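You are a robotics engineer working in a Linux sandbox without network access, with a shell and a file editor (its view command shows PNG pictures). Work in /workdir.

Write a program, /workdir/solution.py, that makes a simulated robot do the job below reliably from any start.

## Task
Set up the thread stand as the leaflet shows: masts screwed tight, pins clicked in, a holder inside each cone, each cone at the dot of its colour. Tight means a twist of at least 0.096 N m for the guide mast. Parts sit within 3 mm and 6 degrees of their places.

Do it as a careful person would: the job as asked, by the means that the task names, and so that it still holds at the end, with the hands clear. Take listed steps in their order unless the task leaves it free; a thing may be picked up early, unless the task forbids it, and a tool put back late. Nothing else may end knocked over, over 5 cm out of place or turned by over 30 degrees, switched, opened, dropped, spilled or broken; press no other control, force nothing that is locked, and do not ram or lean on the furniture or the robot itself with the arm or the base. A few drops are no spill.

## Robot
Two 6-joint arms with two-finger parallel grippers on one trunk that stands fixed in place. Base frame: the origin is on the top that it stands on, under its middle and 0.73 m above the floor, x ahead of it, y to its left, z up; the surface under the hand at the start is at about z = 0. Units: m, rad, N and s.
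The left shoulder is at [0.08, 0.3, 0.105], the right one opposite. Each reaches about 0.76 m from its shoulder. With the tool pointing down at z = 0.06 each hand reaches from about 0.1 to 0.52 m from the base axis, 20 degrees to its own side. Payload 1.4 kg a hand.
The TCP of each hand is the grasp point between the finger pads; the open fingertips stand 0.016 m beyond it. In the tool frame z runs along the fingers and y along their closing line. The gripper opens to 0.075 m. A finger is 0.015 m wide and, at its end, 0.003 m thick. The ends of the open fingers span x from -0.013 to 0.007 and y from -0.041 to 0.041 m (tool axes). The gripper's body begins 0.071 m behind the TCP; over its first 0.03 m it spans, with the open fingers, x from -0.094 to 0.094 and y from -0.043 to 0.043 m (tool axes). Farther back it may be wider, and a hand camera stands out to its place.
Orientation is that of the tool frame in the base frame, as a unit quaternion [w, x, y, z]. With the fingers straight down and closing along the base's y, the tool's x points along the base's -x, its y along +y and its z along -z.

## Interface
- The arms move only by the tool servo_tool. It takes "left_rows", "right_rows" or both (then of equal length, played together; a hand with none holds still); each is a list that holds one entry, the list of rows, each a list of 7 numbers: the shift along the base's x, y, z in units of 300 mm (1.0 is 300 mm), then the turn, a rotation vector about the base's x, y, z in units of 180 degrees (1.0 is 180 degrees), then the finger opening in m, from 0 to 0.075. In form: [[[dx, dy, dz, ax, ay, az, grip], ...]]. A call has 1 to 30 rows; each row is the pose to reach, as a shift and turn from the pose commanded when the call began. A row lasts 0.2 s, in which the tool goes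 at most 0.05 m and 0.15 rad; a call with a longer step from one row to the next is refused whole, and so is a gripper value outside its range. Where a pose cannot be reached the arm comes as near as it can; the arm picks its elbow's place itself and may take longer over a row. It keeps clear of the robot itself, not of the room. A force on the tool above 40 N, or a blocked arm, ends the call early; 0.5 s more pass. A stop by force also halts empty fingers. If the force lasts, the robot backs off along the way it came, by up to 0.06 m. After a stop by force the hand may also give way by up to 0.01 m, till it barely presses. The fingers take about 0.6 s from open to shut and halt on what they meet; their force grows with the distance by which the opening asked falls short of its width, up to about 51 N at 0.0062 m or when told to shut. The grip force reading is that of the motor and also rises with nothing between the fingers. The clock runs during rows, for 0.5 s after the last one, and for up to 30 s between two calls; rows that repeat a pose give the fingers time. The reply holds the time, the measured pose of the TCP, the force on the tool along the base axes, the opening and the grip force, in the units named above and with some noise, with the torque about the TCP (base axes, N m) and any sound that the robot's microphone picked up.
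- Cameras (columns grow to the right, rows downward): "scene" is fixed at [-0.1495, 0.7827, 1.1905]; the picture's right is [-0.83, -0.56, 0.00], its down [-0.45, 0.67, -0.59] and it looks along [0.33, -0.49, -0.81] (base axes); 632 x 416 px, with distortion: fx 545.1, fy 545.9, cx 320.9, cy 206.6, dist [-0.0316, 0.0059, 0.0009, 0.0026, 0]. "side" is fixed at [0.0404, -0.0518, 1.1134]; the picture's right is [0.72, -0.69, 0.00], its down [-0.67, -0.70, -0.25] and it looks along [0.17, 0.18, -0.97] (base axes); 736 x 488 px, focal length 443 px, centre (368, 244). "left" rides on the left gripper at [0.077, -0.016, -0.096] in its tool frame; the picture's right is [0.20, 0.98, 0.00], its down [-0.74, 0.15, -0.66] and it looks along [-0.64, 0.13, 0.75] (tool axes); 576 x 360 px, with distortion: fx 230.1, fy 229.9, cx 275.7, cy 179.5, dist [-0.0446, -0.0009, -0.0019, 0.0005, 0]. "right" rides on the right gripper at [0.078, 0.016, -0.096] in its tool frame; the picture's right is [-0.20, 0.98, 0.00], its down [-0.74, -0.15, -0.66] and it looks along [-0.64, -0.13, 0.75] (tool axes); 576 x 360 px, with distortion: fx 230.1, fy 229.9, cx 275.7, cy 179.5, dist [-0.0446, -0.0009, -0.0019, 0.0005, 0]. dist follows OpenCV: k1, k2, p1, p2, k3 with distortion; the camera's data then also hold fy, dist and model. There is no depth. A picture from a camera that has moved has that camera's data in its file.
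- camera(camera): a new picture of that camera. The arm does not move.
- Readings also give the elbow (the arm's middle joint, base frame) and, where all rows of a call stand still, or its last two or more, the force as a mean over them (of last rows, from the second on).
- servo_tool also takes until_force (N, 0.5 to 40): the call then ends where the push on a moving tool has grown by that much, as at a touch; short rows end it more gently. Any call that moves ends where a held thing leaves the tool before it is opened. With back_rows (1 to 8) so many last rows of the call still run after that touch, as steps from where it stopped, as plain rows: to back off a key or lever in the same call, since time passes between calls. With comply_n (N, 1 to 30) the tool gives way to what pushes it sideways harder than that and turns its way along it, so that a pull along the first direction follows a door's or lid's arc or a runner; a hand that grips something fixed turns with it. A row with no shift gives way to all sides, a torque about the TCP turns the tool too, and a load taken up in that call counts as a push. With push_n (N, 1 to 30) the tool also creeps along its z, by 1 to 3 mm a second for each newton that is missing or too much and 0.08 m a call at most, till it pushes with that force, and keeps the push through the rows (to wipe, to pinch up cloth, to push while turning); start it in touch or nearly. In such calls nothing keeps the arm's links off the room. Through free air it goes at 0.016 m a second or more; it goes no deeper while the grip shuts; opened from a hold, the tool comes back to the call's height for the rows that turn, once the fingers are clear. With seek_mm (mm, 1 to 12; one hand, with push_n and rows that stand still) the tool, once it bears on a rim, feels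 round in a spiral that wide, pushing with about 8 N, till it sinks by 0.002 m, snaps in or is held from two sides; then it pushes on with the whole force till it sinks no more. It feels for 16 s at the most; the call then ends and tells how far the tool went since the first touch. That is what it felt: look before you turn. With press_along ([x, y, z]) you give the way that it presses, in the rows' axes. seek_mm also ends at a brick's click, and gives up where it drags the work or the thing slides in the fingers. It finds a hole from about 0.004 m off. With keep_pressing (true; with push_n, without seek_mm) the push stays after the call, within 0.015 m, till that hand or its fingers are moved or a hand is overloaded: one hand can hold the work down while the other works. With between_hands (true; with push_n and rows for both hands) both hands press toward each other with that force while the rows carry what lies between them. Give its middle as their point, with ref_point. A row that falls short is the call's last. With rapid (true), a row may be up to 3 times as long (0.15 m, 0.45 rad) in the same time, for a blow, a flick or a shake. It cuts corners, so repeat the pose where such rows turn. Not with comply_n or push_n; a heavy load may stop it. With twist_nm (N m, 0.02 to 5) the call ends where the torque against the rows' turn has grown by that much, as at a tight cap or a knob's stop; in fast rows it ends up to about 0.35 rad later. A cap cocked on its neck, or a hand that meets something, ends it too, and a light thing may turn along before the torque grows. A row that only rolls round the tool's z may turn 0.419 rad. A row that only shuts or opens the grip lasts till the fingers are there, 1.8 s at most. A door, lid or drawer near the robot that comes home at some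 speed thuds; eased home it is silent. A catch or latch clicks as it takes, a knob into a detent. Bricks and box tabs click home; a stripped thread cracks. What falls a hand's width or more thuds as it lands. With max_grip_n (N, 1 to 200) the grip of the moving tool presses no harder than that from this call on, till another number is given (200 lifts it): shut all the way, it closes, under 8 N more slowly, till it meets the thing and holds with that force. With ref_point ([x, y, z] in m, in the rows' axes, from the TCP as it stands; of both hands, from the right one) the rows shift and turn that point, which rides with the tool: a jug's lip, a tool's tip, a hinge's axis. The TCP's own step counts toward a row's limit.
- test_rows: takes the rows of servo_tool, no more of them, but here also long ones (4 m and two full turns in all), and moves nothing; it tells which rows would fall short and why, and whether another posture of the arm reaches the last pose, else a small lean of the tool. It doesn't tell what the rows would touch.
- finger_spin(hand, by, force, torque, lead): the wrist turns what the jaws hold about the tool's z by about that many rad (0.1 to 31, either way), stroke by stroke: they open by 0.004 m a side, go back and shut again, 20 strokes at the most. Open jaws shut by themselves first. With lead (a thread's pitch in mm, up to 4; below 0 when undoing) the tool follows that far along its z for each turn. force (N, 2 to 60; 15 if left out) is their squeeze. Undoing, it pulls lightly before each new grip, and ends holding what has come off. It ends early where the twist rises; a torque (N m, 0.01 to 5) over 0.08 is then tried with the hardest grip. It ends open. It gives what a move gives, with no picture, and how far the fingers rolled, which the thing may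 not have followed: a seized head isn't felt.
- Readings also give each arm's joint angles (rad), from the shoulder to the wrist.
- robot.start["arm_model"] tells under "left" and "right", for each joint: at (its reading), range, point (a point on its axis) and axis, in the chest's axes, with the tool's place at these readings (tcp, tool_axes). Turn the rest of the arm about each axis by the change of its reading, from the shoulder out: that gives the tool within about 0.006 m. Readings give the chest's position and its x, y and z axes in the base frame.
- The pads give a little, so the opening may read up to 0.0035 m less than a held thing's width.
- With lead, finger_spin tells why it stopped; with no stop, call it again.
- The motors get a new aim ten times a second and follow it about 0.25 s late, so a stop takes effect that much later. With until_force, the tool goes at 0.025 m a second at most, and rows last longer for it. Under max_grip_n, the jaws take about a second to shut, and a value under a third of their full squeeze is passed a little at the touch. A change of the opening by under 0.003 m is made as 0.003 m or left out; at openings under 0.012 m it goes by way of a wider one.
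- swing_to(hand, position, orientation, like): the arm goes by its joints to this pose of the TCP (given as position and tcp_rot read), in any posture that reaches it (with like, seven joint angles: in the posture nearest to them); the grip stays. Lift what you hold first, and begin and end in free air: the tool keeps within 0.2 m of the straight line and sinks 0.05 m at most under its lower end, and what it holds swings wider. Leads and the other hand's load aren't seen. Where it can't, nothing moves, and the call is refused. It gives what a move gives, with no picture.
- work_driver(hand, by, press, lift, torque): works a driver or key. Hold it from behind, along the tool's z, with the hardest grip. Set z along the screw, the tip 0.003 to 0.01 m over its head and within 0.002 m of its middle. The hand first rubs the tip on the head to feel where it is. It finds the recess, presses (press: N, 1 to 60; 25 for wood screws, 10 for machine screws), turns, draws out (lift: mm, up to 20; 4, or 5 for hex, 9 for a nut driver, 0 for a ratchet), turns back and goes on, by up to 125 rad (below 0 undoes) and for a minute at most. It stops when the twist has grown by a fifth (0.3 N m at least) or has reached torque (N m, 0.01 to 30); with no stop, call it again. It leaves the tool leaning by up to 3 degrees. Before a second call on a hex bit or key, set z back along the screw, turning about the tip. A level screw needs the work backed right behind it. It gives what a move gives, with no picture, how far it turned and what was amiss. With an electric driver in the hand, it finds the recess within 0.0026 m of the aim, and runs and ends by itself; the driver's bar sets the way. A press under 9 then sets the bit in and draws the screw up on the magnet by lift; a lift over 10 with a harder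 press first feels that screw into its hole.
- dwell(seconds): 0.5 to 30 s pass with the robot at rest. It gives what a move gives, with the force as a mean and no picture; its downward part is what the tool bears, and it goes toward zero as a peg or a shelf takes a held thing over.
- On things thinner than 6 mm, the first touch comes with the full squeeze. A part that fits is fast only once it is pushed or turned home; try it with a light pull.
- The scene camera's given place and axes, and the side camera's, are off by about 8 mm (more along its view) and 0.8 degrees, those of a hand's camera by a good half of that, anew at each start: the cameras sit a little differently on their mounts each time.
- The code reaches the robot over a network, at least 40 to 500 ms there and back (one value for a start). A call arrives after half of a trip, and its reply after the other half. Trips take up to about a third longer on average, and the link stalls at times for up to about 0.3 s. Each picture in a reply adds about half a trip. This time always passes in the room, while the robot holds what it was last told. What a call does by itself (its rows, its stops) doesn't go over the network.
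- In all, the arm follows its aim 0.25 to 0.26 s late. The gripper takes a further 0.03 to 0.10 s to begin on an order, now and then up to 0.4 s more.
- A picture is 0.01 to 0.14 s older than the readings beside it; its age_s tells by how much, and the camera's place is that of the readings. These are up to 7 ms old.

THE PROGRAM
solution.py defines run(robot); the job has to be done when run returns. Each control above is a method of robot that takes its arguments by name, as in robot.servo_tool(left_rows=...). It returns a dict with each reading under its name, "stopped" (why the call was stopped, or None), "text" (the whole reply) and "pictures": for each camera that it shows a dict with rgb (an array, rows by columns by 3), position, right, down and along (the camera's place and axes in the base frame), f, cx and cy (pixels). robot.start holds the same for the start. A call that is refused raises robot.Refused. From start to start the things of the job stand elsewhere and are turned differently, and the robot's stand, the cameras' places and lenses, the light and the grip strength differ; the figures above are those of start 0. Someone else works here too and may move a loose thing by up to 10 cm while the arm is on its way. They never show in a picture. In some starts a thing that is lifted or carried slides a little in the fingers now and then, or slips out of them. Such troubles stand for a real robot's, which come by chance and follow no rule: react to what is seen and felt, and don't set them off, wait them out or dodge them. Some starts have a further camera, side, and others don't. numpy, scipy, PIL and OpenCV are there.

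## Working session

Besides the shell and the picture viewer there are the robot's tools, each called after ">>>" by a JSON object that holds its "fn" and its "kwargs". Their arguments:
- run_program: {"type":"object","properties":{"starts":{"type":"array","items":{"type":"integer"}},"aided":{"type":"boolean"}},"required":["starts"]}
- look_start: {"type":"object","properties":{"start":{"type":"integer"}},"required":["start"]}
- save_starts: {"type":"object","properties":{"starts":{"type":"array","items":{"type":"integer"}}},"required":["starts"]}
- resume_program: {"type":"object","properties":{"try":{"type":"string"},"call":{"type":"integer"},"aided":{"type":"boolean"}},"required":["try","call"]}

Start 0 reads:
t: 0.0
left_position: [0.3951, 0.294, 0.122]
left_tcp_rot: [-0.008, -0.003, 1.0, -0.006]
left_ft_force: [-0.2, 0.1, 0.5]
left_moment: [0.01, 0.01, 0.02]
left_grip_width: 0.075
left_grasp_force: 0.1
left_joint angles: [0.009, 0.436, 0.0, 1.307, 1.415, 1.559, 0.016]
left_elbow: [0.1922, 0.2991, 0.3442]
right_position: [0.3975, -0.2943, 0.1246]
right_tcp_rot: [-0.007, 0.003, 1.0, 0.007]
right_ft_force: [-0.5, 0.6, -1.2]
right_moment: [0.01, -0.01, 0.02]
right_grip_width: 0.075
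right_grasp_force: 0.1
right_joint angles: [0.009, 0.443, 0.0, 1.285, 1.426, 1.557, 0.014]
right_elbow: [0.193, -0.2991, 0.3432]
chest position: [-0.0, -0.0, 0.1049]
chest axes: [[1.0, 0.0, 0.0], [0.0, 1.0, 0.0], [0.0, 0.0, 1.0]]
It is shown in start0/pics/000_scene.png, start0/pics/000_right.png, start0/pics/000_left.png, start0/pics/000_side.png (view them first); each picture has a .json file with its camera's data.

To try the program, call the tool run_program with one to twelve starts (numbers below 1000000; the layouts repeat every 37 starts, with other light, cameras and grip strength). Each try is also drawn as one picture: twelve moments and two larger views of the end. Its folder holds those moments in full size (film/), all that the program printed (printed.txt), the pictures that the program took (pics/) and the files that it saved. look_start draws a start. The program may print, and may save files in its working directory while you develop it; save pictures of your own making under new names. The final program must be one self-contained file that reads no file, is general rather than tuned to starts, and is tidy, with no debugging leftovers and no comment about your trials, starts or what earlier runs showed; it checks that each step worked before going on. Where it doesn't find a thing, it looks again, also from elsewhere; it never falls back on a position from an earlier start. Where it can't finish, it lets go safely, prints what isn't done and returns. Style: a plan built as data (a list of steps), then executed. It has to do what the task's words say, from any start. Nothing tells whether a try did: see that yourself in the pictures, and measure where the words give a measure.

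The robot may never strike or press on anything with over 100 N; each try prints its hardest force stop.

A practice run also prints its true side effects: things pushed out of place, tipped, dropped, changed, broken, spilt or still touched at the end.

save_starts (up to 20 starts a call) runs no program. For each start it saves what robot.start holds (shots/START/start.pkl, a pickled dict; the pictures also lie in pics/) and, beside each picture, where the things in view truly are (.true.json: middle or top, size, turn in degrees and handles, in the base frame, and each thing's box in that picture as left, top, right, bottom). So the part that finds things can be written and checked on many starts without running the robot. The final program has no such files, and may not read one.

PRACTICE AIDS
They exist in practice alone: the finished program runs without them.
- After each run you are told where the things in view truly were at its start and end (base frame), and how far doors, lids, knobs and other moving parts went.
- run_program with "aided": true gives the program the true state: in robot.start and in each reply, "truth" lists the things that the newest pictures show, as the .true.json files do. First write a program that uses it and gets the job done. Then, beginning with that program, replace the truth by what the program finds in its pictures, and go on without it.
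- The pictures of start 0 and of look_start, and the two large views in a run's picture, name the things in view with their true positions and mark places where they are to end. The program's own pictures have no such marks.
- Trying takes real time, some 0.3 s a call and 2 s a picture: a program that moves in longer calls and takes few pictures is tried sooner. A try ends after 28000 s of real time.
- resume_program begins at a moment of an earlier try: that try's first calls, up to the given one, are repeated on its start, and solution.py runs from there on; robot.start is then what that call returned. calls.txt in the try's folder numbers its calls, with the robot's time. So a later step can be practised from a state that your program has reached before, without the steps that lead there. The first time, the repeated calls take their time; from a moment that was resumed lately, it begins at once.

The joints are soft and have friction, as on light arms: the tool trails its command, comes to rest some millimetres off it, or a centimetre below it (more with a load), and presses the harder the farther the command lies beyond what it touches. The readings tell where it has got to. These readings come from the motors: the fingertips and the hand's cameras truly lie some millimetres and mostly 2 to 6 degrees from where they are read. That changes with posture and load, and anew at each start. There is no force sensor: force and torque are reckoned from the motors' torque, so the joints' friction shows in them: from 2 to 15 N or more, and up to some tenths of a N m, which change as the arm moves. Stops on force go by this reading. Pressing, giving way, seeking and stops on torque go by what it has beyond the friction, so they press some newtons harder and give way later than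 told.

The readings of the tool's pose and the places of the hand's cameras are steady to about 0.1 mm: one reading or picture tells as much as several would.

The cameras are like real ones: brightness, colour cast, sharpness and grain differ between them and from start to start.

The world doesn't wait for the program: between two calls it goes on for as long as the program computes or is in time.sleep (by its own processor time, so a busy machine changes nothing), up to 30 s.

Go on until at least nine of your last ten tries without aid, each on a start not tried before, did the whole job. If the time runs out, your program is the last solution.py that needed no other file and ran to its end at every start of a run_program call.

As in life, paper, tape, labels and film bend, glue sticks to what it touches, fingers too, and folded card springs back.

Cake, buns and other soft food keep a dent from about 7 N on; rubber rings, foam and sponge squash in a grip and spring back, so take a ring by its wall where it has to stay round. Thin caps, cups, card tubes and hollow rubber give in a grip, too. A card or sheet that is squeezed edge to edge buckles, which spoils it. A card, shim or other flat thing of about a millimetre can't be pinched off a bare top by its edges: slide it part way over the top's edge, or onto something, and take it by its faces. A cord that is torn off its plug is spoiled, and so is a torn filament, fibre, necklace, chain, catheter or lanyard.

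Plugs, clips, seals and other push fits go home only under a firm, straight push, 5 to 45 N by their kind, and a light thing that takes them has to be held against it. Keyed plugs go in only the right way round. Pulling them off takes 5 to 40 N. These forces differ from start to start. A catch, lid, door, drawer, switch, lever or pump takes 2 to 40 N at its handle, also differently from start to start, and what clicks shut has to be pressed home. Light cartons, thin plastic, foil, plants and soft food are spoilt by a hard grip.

```bash
cd /workdir; ls -laR . | head -100; nproc; free -g; python3 -c "import cv2, scipy, numpy, sys; print(cv2.__version__, scipy.__version__, numpy.__version__, sys.version)"; pip list 2>/dev/null
```

```text
.:
total 16
drwxr-xr-x  4 agent agent 4096 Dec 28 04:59 .
drwxr-xr-x 22 root  root  4096 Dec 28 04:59 ..
drwxr-xr-x  2 agent agent 4096 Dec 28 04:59 pics
drwxr-xr-x  3 agent agent 4096 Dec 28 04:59 start0

./pics:
total 8
drwxr-xr-x 2 agent agent 4096 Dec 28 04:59 .
drwxr-xr-x 4 agent agent 4096 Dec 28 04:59 ..

./start0:
total 12
drwxr-xr-x 3 agent agent 4096 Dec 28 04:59 .
drwxr-xr-x 4 agent agent 4096 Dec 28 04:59 ..
drwxr-xr-x 2 agent agent 4096 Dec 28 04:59 pics

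./start0/pics:
total 1480
drwxr-xr-x 2 agent agent   4096 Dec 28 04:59 .
drwxr-xr-x 3 agent agent   4096 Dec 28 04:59 ..
-rw-r--r-- 1 agent agent    277 Jan  1  1970 000_left.json
-rw-r--r-- 1 agent agent 273631 Jan  1  1970 000_left.png
-rw-r--r-- 1 agent agent    279 Jan  1  1970 000_right.json
-rw-r--r-- 1 agent agent 266520 Jan  1  1970 000_right.png
-rw-r--r-- 1 agent agent    277 Jan  1  1970 000_scene.json
-rw-r--r-- 1 agent agent 350592 Jan  1  1970 000_scene.png
-rw-r--r-- 1 agent agent    198 Jan  1  1970 000_side.json
-rw-r--r-- 1 agent agent 590152 Jan  1  1970 000_side.png
2
               total        used        free      shared  buff/cache   available
Mem:               3           0           3           0           0           3
Swap:              0           0           0
4.12.0 1.16.1 2.3.5 3.13.15 (main, Aug  5 2026, 12:25:43) [GCC 15.3.0]
```

View /workdir/start0/pics/000_scene.png

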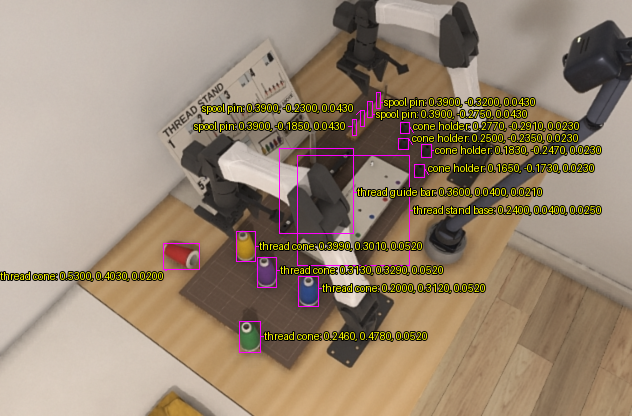

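View /workdir/start0/pics/000_side.png

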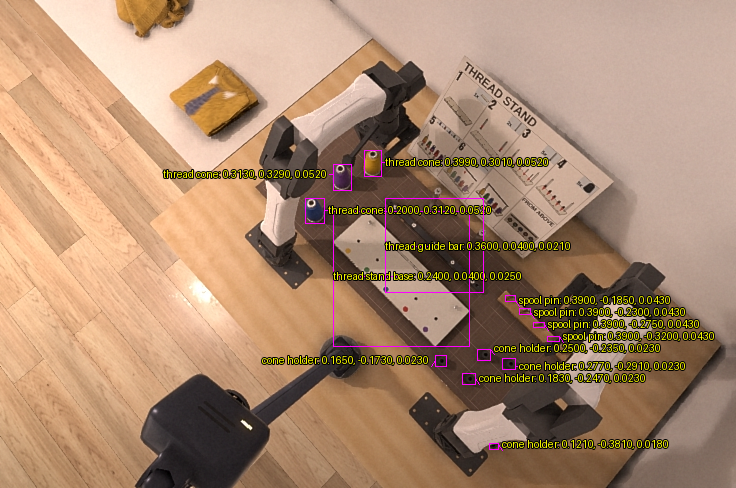

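View /workdir/start0/pics/000_left.png

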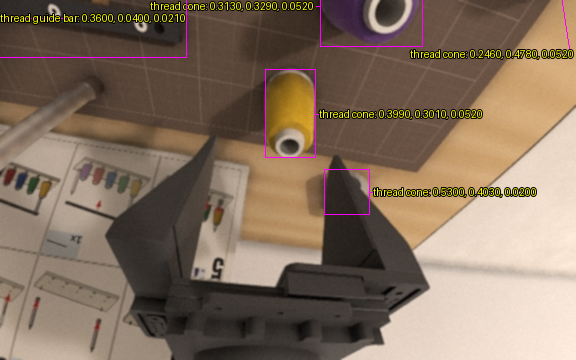

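View /workdir/start0/pics/000_right.png

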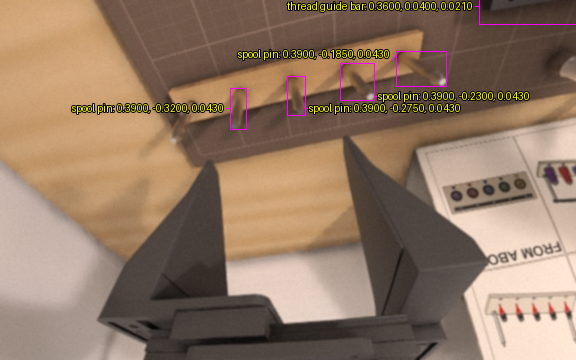

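>>> {"fn": "save_starts", "kwargs": {"starts": [0,1,2,3,4,5,6,7,8,9,10,11,12,13,14,15,16,17,18,19]}}

```text
shots/0: start.pkl, pics/000_scene.true.json, pics/000_right.true.json, pics/000_left.true.json, pics/000_side.true.json
shots/1: start.pkl, pics/000_scene.true.json, pics/000_right.true.json, pics/000_left.true.json, pics/000_side.true.json
shots/2: start.pkl, pics/000_scene.true.json, pics/000_right.true.json, pics/000_left.true.json, pics/000_side.true.json
shots/3: start.pkl, pics/000_scene.true.json, pics/000_right.true.json, pics/000_left.true.json, pics/000_side.true.json
shots/4: start.pkl, pics/000_scene.true.json, pics/000_right.true.json, pics/000_left.true.json, pics/000_side.true.json
shots/5: start.pkl, pics/000_scene.true.json, pics/000_right.true.json, pics/000_left.true.json, pics/000_side.true.json
shots/6: start.pkl, pics/000_scene.true.json, pics/000_right.true.json, pics/000_left.true.json, pics/000_side.true.json
shots/7: start.pkl, pics/000_scene.true.json, pics/000_right.true.json, pics/000_left.true.json, pics/000_side.true.json
shots/8: start.pkl, pics/000_scene.true.json, pics/000_right.true.json, pics/000_left.true.json, pics/000_side.true.json
shots/9: start.pkl, pics/000_scene.true.json, pics/000_right.true.json, pics/000_left.true.json, pics/000_side.true.json
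shots/10: start.pkl, pics/000_scene.true.json, pics/000_right.true.json, pics/000_left.true.json, pics/000_side.true.json
shots/11: start.pkl, pics/000_scene.true.json, pics/000_right.true.json, pics/000_left.true.json, pics/000_side.true.json
shots/12: start.pkl, pics/000_scene.true.json, pics/000_right.true.json, pics/000_left.true.json, pics/000_side.true.json
shots/13: start.pkl, pics/000_scene.true.json, pics/000_right.true.json, pics/000_left.true.json, pics/000_side.true.json
shots/14: start.pkl, pics/000_scene.true.json, pics/000_right.true.json, pics/000_left.true.json, pics/000_side.true.json
shots/15: start.pkl, pics/000_scene.true.json, pics/000_right.true.json, pics/000_left.true.json, pics/000_side.true.json
shots/16: start.pkl, pics/000_scene.true.json, pics/000_right.true.json, pics/000_left.true.json, pics/000_side.true.json
shots/17: start.pkl, pics/000_scene.true.json, pics/000_right.true.json, pics/000_left.true.json, pics/000_side.true.json
shots/18: start.pkl, pics/000_scene.true.json, pics/000_right.true.json, pics/000_left.true.json, pics/000_side.true.json
shots/19: start.pkl, pics/000_scene.true.json, pics/000_right.true.json, pics/000_left.true.json, pics/000_side.true.json
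```

```bash
cd /workdir; cat start0/pics/*.json; ls -R shots | head -60
```

```text
{"position": [0.3189, 0.2783, 0.2192], "right": [-0.2091, 0.9779, -0.0101], "down": [0.7488, 0.1668, 0.6416], "along": [0.629, 0.1267, -0.767], "f": 230.1, "cx": 275.7, "cy": 179.5, "fy": 229.9, "dist": [-0.0446, -0.0009, -0.0019, 0.0005, 0], "model": "radial", "age_s": 0.026}{"position": [0.3208, -0.2795, 0.2227], "right": [0.2076, 0.9781, 0.0093], "down": [0.7469, -0.1647, 0.6442], "along": [0.6317, -0.1268, -0.7648], "f": 230.1, "cx": 275.7, "cy": 179.5, "fy": 229.9, "dist": [-0.0446, -0.0009, -0.0019, 0.0005, 0], "model": "radial", "age_s": 0.04}{"position": [-0.1495, 0.7827, 1.1905], "right": [-0.8276, -0.5614, 0.0], "down": [-0.4543, 0.6696, -0.5876], "along": [0.3299, -0.4863, -0.8092], "f": 545.1, "cx": 320.9, "cy": 206.6, "fy": 545.9, "dist": [-0.0316, 0.0059, 0.0009, 0.0026, 0], "model": "radial", "age_s": 0.03}{"position": [0.0404, -0.0518, 1.1134], "right": [0.7211, -0.6928, 0.0], "down": [-0.6711, -0.6985, -0.2483], "along": [0.172, 0.1791, -0.9687], "f": 443.0, "cx": 368.0, "cy": 244.0, "age_s": 0.045}shots:
0
1
10
11
12
13
14
15
16
17
18
19
2
3
4
5
6
7
8
9

shots/0:
pics
start.pkl

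shots/0/pics:
000_left.json
000_left.png
000_left.true.json
000_right.json
000_right.png
000_right.true.json
000_scene.json
000_scene.png
000_scene.true.json
000_side.json
000_side.png
000_side.true.json

shots/1:
pics
start.pkl

shots/1/pics:
000_left.json
000_left.png
000_left.true.json
000_right.json
000_right.png
000_right.true.json
000_scene.json
000_scene.png
000_scene.true.json
000_side.json
000_side.png
000_side.true.json

shots/10:
pics
```

```bash
cd /workdir; for c in scene side left right; do echo $c; cat shots/0/pics/000_$c.true.json; echo; done; python3 -c "
import pickle
d=pickle.load(open('shots/0/start.pkl','rb'))
for k,v in d.items():
    if k=='pictures':
        for c,p in v.items(): print(c,{a:(b if a!='rgb' else b.shape) for a,b in p.items()})
    else: print(k,':',v)
"
```

```text
scene
{"time_s": 0.0, "things": [{"name": "thread stand base", "centre": [0.24, 0.04, 0.025], "size": [0.36, 0.12, 0.032], "yaw": -90.0, "tilt": 0, "foot_top_z": [0.009, 0.041], "box": [297, 155, 409, 265]}, {"name": "cone holder", "centre": [0.165, -0.173, 0.023], "size": [0.026, 0.026, 0.028], "yaw": -15.0, "tilt": 0, "foot_top_z": [0.009, 0.037], "box": [414, 164, 424, 177]}, {"name": "thread cone", "centre": [0.399, 0.301, 0.052], "size": [0.048, 0.048, 0.085], "yaw": 44.0, "tilt": 0, "foot_top_z": [0.009, 0.094], "box": [236, 231, 255, 261]}, {"name": "cone holder", "centre": [0.183, -0.247, 0.023], "size": [0.026, 0.026, 0.028], "yaw": 14.0, "tilt": 0, "foot_top_z": [0.009, 0.037], "box": [421, 144, 431, 157]}, {"name": "thread cone", "centre": [0.246, 0.478, 0.052], "size": [0.048, 0.048, 0.085], "yaw": 127.0, "tilt": 0, "foot_top_z": [0.009, 0.094], "box": [239, 321, 260, 352]}, {"name": "cone holder", "centre": [0.121, -0.381, 0.018], "size": [0.026, 0.026, 0.028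], "yaw": 44.0, "tilt": 24, "foot_top_z": [-0.002, 0.038]}, {"name": "thread cone", "centre": [0.2, 0.312, 0.052], "size": [0.048, 0.048, 0.085], "yaw": -166.0, "tilt": 0, "foot_top_z": [0.009, 0.094], "box": [298, 276, 318, 306]}, {"name": "cone holder", "centre": [0.25, -0.235, 0.023], "size": [0.026, 0.026, 0.028], "yaw": 149.0, "tilt": 0, "foot_top_z": [0.009, 0.037], "box": [398, 138, 408, 149]}, {"name": "thread cone", "centre": [0.53, 0.403, 0.02], "size": [0.048, 0.048, 0.085], "yaw": -81.0, "tilt": 95, "foot_top_z": [-0.012, 0.051], "box": [163, 243, 199, 269]}, {"name": "cone holder", "centre": [0.277, -0.291, 0.023], "size": [0.026, 0.026, 0.028], "yaw": -81.0, "tilt": 0, "foot_top_z": [0.009, 0.037], "box": [400, 122, 409, 133]}, {"name": "thread cone", "centre": [0.313, 0.329, 0.052], "size": [0.048, 0.048, 0.085], "yaw": 144.0, "tilt": 0, "foot_top_z": [0.009, 0.094], "box": [257, 257, 276, 287]}, {"name": "thread guide bar", "centre": [0.36, 0.04, 0.021], "size": [0.33, 0.016, 0.008], "yaw": -90.0, "tilt": 0, "foot_top_z": [0.017, 0.025], "box": [279, 148, 353, 233]}, {"name": "spool pin", "centre": [0.39, -0.185, 0.043], "size": [0.008, 0.008, 0.068], "yaw": -90.0, "tilt": 0, "foot_top_z": [0.009, 0.077], "box": [352, 119, 356, 135]}, {"name": "spool pin", "centre": [0.39, -0.23, 0.043], "size": [0.008, 0.008, 0.068], "yaw": -90.0, "tilt": 0, "foot_top_z": [0.009, 0.077], "box": [360, 110, 364, 126]}, {"name": "spool pin", "centre": [0.39, -0.275, 0.043], "size": [0.008, 0.008, 0.068], "yaw": -90.0, "tilt": 0, "foot_top_z": [0.009, 0.077], "box": [367, 101, 372, 117]}, {"name": "spool pin", "centre": [0.39, -0.32, 0.043], "size": [0.008, 0.008, 0.068], "yaw": -90.0, "tilt": 0, "foot_top_z": [0.009, 0.077], "box": [376, 92, 380, 108]}]}
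side
{"time_s": 0.0, "things": [{"name": "thread stand base", "centre": [0.24, 0.04, 0.025], "size": [0.36, 0.12, 0.032], "yaw": -90.0, "tilt": 0, "foot_top_z": [0.009, 0.041], "box": [333, 211, 469, 346]}, {"name": "cone holder", "centre": [0.165, -0.173, 0.023], "size": [0.026, 0.026, 0.028], "yaw": -15.0, "tilt": 0, "foot_top_z": [0.009, 0.037], "box": [435, 355, 446, 366]}, {"name": "thread cone", "centre": [0.399, 0.301, 0.052], "size": [0.048, 0.048, 0.085], "yaw": 44.0, "tilt": 0, "foot_top_z": [0.009, 0.094], "box": [364, 150, 381, 176]}, {"name": "cone holder", "centre": [0.183, -0.247, 0.023], "size": [0.026, 0.026, 0.028], "yaw": 14.0, "tilt": 0, "foot_top_z": [0.009, 0.037], "box": [462, 373, 475, 384]}, {"name": "thread cone", "centre": [0.246, 0.478, 0.052], "size": [0.048, 0.048, 0.085], "yaw": 127.0, "tilt": 0, "foot_top_z": [0.009, 0.094]}, {"name": "cone holder", "centre": [0.121, -0.381, 0.018], "size": [0.026, 0.026, 0.028], "yaw": 44.0, "tilt": 24, "foot_top_z": [-0.002, 0.038], "box": [489, 443, 498, 449]}, {"name": "thread cone", "centre": [0.2, 0.312, 0.052], "size": [0.048, 0.048, 0.085], "yaw": -166.0, "tilt": 0, "foot_top_z": [0.009, 0.094], "box": [305, 198, 324, 223]}, {"name": "cone holder", "centre": [0.25, -0.235, 0.023], "size": [0.026, 0.026, 0.028], "yaw": 149.0, "tilt": 0, "foot_top_z": [0.009, 0.037], "box": [477, 349, 490, 360]}, {"name": "thread cone", "centre": [0.53, 0.403, 0.02], "size": [0.048, 0.048, 0.085], "yaw": -81.0, "tilt": 95, "foot_top_z": [-0.012, 0.051]}, {"name": "cone holder", "centre": [0.277, -0.291, 0.023], "size": [0.026, 0.026, 0.028], "yaw": -81.0, "tilt": 0, "foot_top_z": [0.009, 0.037], "box": [502, 358, 515, 369]}, {"name": "thread cone", "centre": [0.313, 0.329, 0.052], "size": [0.048, 0.048, 0.085], "yaw":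 144.0, "tilt": 0, "foot_top_z": [0.009, 0.094], "box": [333, 164, 351, 190]}, {"name": "thread guide bar", "centre": [0.36, 0.04, 0.021], "size": [0.33, 0.016, 0.008], "yaw": -90.0, "tilt": 0, "foot_top_z": [0.017, 0.025], "box": [385, 198, 483, 292]}, {"name": "spool pin", "centre": [0.39, -0.185, 0.043], "size": [0.008, 0.008, 0.068], "yaw": -90.0, "tilt": 0, "foot_top_z": [0.009, 0.077], "box": [505, 295, 515, 301]}, {"name": "spool pin", "centre": [0.39, -0.23, 0.043], "size": [0.008, 0.008, 0.068], "yaw": -90.0, "tilt": 0, "foot_top_z": [0.009, 0.077], "box": [519, 308, 530, 314]}, {"name": "spool pin", "centre": [0.39, -0.275, 0.043], "size": [0.008, 0.008, 0.068], "yaw": -90.0, "tilt": 0, "foot_top_z": [0.009, 0.077], "box": [533, 322, 544, 327]}, {"name": "spool pin", "centre": [0.39, -0.32, 0.043], "size": [0.008, 0.008, 0.068], "yaw": -90.0, "tilt": 0, "foot_top_z": [0.009, 0.077], "box": [547, 336, 559, 341]}]}
left
{"time_s": 0.0, "things": [{"name": "thread stand base", "centre": [0.24, 0.04, 0.025], "size": [0.36, 0.12, 0.032], "yaw": -90.0, "tilt": 0, "foot_top_z": [0.009, 0.041]}, {"name": "cone holder", "centre": [0.165, -0.173, 0.023], "size": [0.026, 0.026, 0.028], "yaw": -15.0, "tilt": 0, "foot_top_z": [0.009, 0.037]}, {"name": "thread cone", "centre": [0.399, 0.301, 0.052], "size": [0.048, 0.048, 0.085], "yaw": 44.0, "tilt": 0, "foot_top_z": [0.009, 0.094], "box": [265, 69, 315, 157]}, {"name": "cone holder", "centre": [0.183, -0.247, 0.023], "size": [0.026, 0.026, 0.028], "yaw": 14.0, "tilt": 0, "foot_top_z": [0.009, 0.037]}, {"name": "thread cone", "centre": [0.246, 0.478, 0.052], "size": [0.048, 0.048, 0.085], "yaw": 127.0, "tilt": 0, "foot_top_z": [0.009, 0.094], "box": [560, -16, 579, -11]}, {"name": "cone holder", "centre": [0.121, -0.381, 0.018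], "size": [0.026, 0.026, 0.028], "yaw": 44.0, "tilt": 24, "foot_top_z": [-0.002, 0.038]}, {"name": "thread cone", "centre": [0.2, 0.312, 0.052], "size": [0.048, 0.048, 0.085], "yaw": -166.0, "tilt": 0, "foot_top_z": [0.009, 0.094]}, {"name": "cone holder", "centre": [0.25, -0.235, 0.023], "size": [0.026, 0.026, 0.028], "yaw": 149.0, "tilt": 0, "foot_top_z": [0.009, 0.037]}, {"name": "thread cone", "centre": [0.53, 0.403, 0.02], "size": [0.048, 0.048, 0.085], "yaw": -81.0, "tilt": 95, "foot_top_z": [-0.012, 0.051], "box": [324, 169, 369, 214]}, {"name": "cone holder", "centre": [0.277, -0.291, 0.023], "size": [0.026, 0.026, 0.028], "yaw": -81.0, "tilt": 0, "foot_top_z": [0.009, 0.037]}, {"name": "thread cone", "centre": [0.313, 0.329, 0.052], "size": [0.048, 0.048, 0.085], "yaw": 144.0, "tilt": 0, "foot_top_z": [0.009, 0.094], "box": [320, -37, 422, 46]}, {"name": "thread guide bar", "centre": [0.36, 0.04, 0.021], "size": [0.33, 0.016, 0.008], "yaw": -90.0, "tilt": 0, "foot_top_z": [0.017, 0.025], "box": [-38, -36, 186, 57]}, {"name": "spool pin", "centre": [0.39, -0.185, 0.043], "size": [0.008, 0.008, 0.068], "yaw": -90.0, "tilt": 0, "foot_top_z": [0.009, 0.077]}, {"name": "spool pin", "centre": [0.39, -0.23, 0.043], "size": [0.008, 0.008, 0.068], "yaw": -90.0, "tilt": 0, "foot_top_z": [0.009, 0.077]}, {"name": "spool pin", "centre": [0.39, -0.275, 0.043], "size": [0.008, 0.008, 0.068], "yaw": -90.0, "tilt": 0, "foot_top_z": [0.009, 0.077]}, {"name": "spool pin", "centre": [0.39, -0.32, 0.043], "size": [0.008, 0.008, 0.068], "yaw": -90.0, "tilt": 0, "foot_top_z": [0.009, 0.077]}]}
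right
{"time_s": 0.0, "things": [{"name": "thread stand base", "centre": [0.24, 0.04, 0.025], "size": [0.36, 0.12, 0.032], "yaw": -90.0, "tilt": 0, "foot_top_z": [0.009, 0.041]}, {"name": "cone holder", "centre": [0.165, -0.173, 0.023], "size": [0.026, 0.026, 0.028], "yaw": -15.0, "tilt": 0, "foot_top_z": [0.009, 0.037]}, {"name": "thread cone", "centre": [0.399, 0.301, 0.052], "size": [0.048, 0.048, 0.085], "yaw": 44.0, "tilt": 0, "foot_top_z": [0.009, 0.094]}, {"name": "cone holder", "centre": [0.183, -0.247, 0.023], "size": [0.026, 0.026, 0.028], "yaw": 14.0, "tilt": 0, "foot_top_z": [0.009, 0.037]}, {"name": "thread cone", "centre": [0.246, 0.478, 0.052], "size": [0.048, 0.048, 0.085], "yaw": 127.0, "tilt": 0, "foot_top_z": [0.009, 0.094]}, {"name": "cone holder", "centre": [0.121, -0.381, 0.018], "size": [0.026, 0.026, 0.028], "yaw": 44.0, "tilt": 24, "foot_top_z": [-0.002, 0.038]}, {"name": "thread cone", "centre": [0.2, 0.312, 0.052], "size": [0.048, 0.048, 0.085], "yaw": -166.0, "tilt": 0, "foot_top_z": [0.009, 0.094]}, {"name": "cone holder", "centre": [0.25, -0.235, 0.023], "size": [0.026, 0.026, 0.028], "yaw": 149.0, "tilt": 0, "foot_top_z": [0.009, 0.037]}, {"name": "thread cone", "centre": [0.53, 0.403, 0.02], "size": [0.048, 0.048, 0.085], "yaw": -81.0, "tilt": 95, "foot_top_z": [-0.012, 0.051]}, {"name": "cone holder", "centre": [0.277, -0.291, 0.023], "size": [0.026, 0.026, 0.028], "yaw": -81.0, "tilt": 0, "foot_top_z": [0.009, 0.037]}, {"name": "thread cone", "centre": [0.313, 0.329, 0.052], "size": [0.048, 0.048, 0.085], "yaw": 144.0, "tilt": 0, "foot_top_z": [0.009, 0.094]}, {"name": "thread guide bar", "centre": [0.36, 0.04, 0.021], "size": [0.33, 0.016, 0.008], "yaw": -90.0, "tilt": 0, "foot_top_z": [0.017, 0.025], "box": [479, -28, 587, 24]}, {"name":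 "spool pin", "centre": [0.39, -0.185, 0.043], "size": [0.008, 0.008, 0.068], "yaw": -90.0, "tilt": 0, "foot_top_z": [0.009, 0.077], "box": [396, 51, 446, 86]}, {"name": "spool pin", "centre": [0.39, -0.23, 0.043], "size": [0.008, 0.008, 0.068], "yaw": -90.0, "tilt": 0, "foot_top_z": [0.009, 0.077], "box": [340, 63, 374, 100]}, {"name": "spool pin", "centre": [0.39, -0.275, 0.043], "size": [0.008, 0.008, 0.068], "yaw": -90.0, "tilt": 0, "foot_top_z": [0.009, 0.077], "box": [287, 76, 305, 115]}, {"name": "spool pin", "centre": [0.39, -0.32, 0.043], "size": [0.008, 0.008, 0.068], "yaw": -90.0, "tilt": 0, "foot_top_z": [0.009, 0.077], "box": [230, 88, 246, 129]}]}
stopped : None
text : t: 0.0
left_position: [0.3951, 0.294, 0.122]
left_tcp_rot: [-0.008, -0.003, 1.0, -0.006]
left_ft_force: [-0.2, 0.1, 0.5]
left_moment: [0.01, 0.01, 0.02]
left_grip_width: 0.075
left_grasp_force: 0.1
left_joint angles: [0.009, 0.436, 0.0, 1.307, 1.415, 1.559, 0.016]
left_elbow: [0.1922, 0.2991, 0.3442]
right_position: [0.3975, -0.2943, 0.1246]
right_tcp_rot: [-0.007, 0.003, 1.0, 0.007]
right_ft_force: [-0.5, 0.6, -1.2]
right_moment: [0.01, -0.01, 0.02]
right_grip_width: 0.075
right_grasp_force: 0.1
right_joint angles: [0.009, 0.443, 0.0, 1.285, 1.426, 1.557, 0.014]
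right_elbow: [0.193, -0.2991, 0.3432]
chest position: [-0.0, -0.0, 0.1049]
chest axes: [[1.0, 0.0, 0.0], [0.0, 1.0, 0.0], [0.0, 0.0, 1.0]]
t : 0.0
left_position : [0.3951, 0.294, 0.122]
left_tcp_rot : [-0.008, -0.003, 1.0, -0.006]
left_ft_force : [-0.2, 0.1, 0.5]
left_moment : [0.01, 0.01, 0.02]
left_grip_width : 0.075
left_grasp_force : 0.1
left_joint angles : [0.009, 0.436, 0.0, 1.307, 1.415, 1.559, 0.016]
left_elbow : [0.1922, 0.2991, 0.3442]
right_position : [0.3975, -0.2943, 0.1246]
right_tcp_rot : [-0.007, 0.003, 1.0, 0.007]
right_ft_force : [-0.5, 0.6, -1.2]
right_moment : [0.01, -0.01, 0.02]
right_grip_width : 0.075
right_grasp_force : 0.1
right_joint angles : [0.009, 0.443, 0.0, 1.285, 1.426, 1.557, 0.014]
right_elbow : [0.193, -0.2991, 0.3432]
chest position : [-0.0, -0.0, 0.1049]
chest axes : [[1.0, 0.0, 0.0], [0.0, 1.0, 0.0], [0.0, 0.0, 1.0]]
scene {'position': array([-0.1495,  0.7827,  1.1905]), 'right': array([-0.8276, -0.5614,  0.    ]), 'down': array([-0.4543,  0.6696, -0.5876]), 'along': array([ 0.3299, -0.4863, -0.8092]), 'f': 545.1, 'cx': 320.9, 'cy': 206.6, 'fy': 545.9, 'dist': array([-0.0316,  0.0059,  0.0009,  0.0026,  0.    ]), 'model': 'radial', 'age_s': 0.03, 'rgb': (416, 632, 3)}
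right {'position': array([ 0.3208, -0.2795,  0.2227]), 'right': array([0.2076, 0.9781, 0.0093]), 'down': array([ 0.7469, -0.1647,  0.6442]), 'along': array([ 0.6317, -0.1268, -0.7648]), 'f': 230.1, 'cx': 275.7, 'cy': 179.5, 'fy': 229.9, 'dist': array([-0.0446, -0.0009, -0.0019,  0.0005,  0.    ]), 'model': 'radial', 'age_s': 0.04, 'rgb': (360, 576, 3)}
left {'position': array([0.3189, 0.2783, 0.2192]), 'right': array([-0.2091,  0.9779, -0.0101]), 'down': array([0.7488, 0.1668, 0.6416]), 'along': array([ 0.629 ,  0.1267, -0.767 ]), 'f': 230.1, 'cx': 275.7, 'cy': 179.5, 'fy': 229.9, 'dist': array([-0.0446, -0.0009, -0.0019,  0.0005,  0.    ]), 'model': 'radial', 'age_s': 0.026, 'rgb': (360, 576, 3)}
side {'position': array([ 0.0404, -0.0518,  1.1134]), 'right': array([ 0.7211, -0.6928,  0.    ]), 'down': array([-0.6711, -0.6985, -0.2483]), 'along': array([ 0.172 ,  0.1791, -0.9687]), 'f': 443.0, 'cx': 368.0, 'cy': 244.0, 'age_s': 0.045, 'rgb': (488, 736, 3)}
arm_model : {'left': {'at': [0.00908, 0.43633, 0.0, 1.30673, 1.41459, 1.55788, 0.01518], 'range': [[-2.58309, 3.01942], [-1.53589, 2.05949], [0.0, 0.0], [0.03491, 3.05433], [-1.53589, 1.53589], [0.03491, 3.10669], [-2.05949, 2.05949]], 'point': [[0.06, 0.3, -0.0409], [0.08, 0.2998, 0.0], [0.08, 0.2998, 0.0], [0.1916, 0.2988, 0.2393], [0.4432, 0.2965, 0.2564], [0.4815, 0.2961, 0.1818], [0.4414, 0.2961, 0.1472]], 'axis': [[0.0, 0.0, -1.0], [0.0091, 1.0, 0.0], [0.0, 0.0, 0.0], [0.0091, 1.0, 0.0], [0.0091, 1.0, 0.0], [0.9998, -0.0091, -0.016], [0.0161, 0.0128, 0.9998]], 'slides': [False, False, False, False, False, False, False], 'tcp': [0.3953, 0.2941, 0.0169], 'tool_axes': [[-0.9999, -0.006, 0.0162], [-0.0062, 0.9999, -0.0127], [-0.0161, -0.0128, -0.9998]]}, 'right': {'at': [0.00838, 0.44366, 0.0, 1.28491, 1.42593, 1.55736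, 0.01326], 'range': [[-2.58309, 3.01942], [-1.53589, 2.05949], [0.0, 0.0], [0.03491, 3.05433], [-1.53589, 1.53589], [0.03491, 3.10669], [-2.05949, 2.05949]], 'point': [[0.06, -0.3, -0.0409], [0.08, -0.2998, 0.0], [0.08, -0.2998, 0.0], [0.1933, -0.2989, 0.2385], [0.4447, -0.2967, 0.2592], [0.4833, -0.2964, 0.1847], [0.4433, -0.2963, 0.1499]], 'axis': [[0.0, 0.0, 1.0], [-0.0084, 1.0, 0.0], [0.0, 0.0, 0.0], [-0.0084, 1.0, 0.0], [-0.0084, 1.0, 0.0], [-0.9999, -0.0084, 0.0129], [-0.0131, 0.0133, -0.9998]], 'slides': [False, False, False, False, False, False, False], 'tcp': [0.3976, -0.2943, 0.0195], 'tool_axes': [[-0.9999, 0.0048, 0.0131], [0.0049, 0.9999, 0.0133], [-0.0131, 0.0133, -0.9998]]}}
```

>>> {"fn": "save_starts", "kwargs": {"starts": [20,21,22,23,24,25,26,27,28,29,30,31,32,33,34,35,36,37,38,39]}}

```text
shots/20: start.pkl, pics/000_scene.true.json, pics/000_right.true.json, pics/000_left.true.json, pics/000_side.true.json
shots/21: start.pkl, pics/000_scene.true.json, pics/000_right.true.json, pics/000_left.true.json, pics/000_side.true.json
shots/22: start.pkl, pics/000_scene.true.json, pics/000_right.true.json, pics/000_left.true.json, pics/000_side.true.json
shots/23: start.pkl, pics/000_scene.true.json, pics/000_right.true.json, pics/000_left.true.json, pics/000_side.true.json
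shots/24: start.pkl, pics/000_scene.true.json, pics/000_right.true.json, pics/000_left.true.json, pics/000_side.true.json
shots/25: start.pkl, pics/000_scene.true.json, pics/000_right.true.json, pics/000_left.true.json, pics/000_side.true.json
shots/26: start.pkl, pics/000_scene.true.json, pics/000_right.true.json, pics/000_left.true.json, pics/000_side.true.json
shots/27: start.pkl, pics/000_scene.true.json, pics/000_right.true.json, pics/000_left.true.json, pics/000_side.true.json
shots/28: start.pkl, pics/000_scene.true.json, pics/000_right.true.json, pics/000_left.true.json, pics/000_side.true.json
shots/29: start.pkl, pics/000_scene.true.json, pics/000_right.true.json, pics/000_left.true.json, pics/000_side.true.json
shots/30: start.pkl, pics/000_scene.true.json, pics/000_right.true.json, pics/000_left.true.json, pics/000_side.true.json
shots/31: start.pkl, pics/000_scene.true.json, pics/000_right.true.json, pics/000_left.true.json, pics/000_side.true.json
shots/32: start.pkl, pics/000_scene.true.json, pics/000_right.true.json, pics/000_left.true.json, pics/000_side.true.json
shots/33: start.pkl, pics/000_scene.true.json, pics/000_right.true.json, pics/000_left.true.json, pics/000_side.true.json
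shots/34: start.pkl, pics/000_scene.true.json, pics/000_right.true.json, pics/000_left.true.json, pics/000_side.true.json
shots/35: start.pkl, pics/000_scene.true.json, pics/000_right.true.json, pics/000_left.true.json, pics/000_side.true.json
shots/36: start.pkl, pics/000_scene.true.json, pics/000_right.true.json, pics/000_left.true.json, pics/000_side.true.json
shots/37: start.pkl, pics/000_scene.true.json, pics/000_right.true.json, pics/000_left.true.json, pics/000_side.true.json
shots/38: start.pkl, pics/000_scene.true.json, pics/000_right.true.json, pics/000_left.true.json, pics/000_side.true.json
shots/39: start.pkl, pics/000_scene.true.json, pics/000_right.true.json, pics/000_left.true.json, pics/000_side.true.json
```

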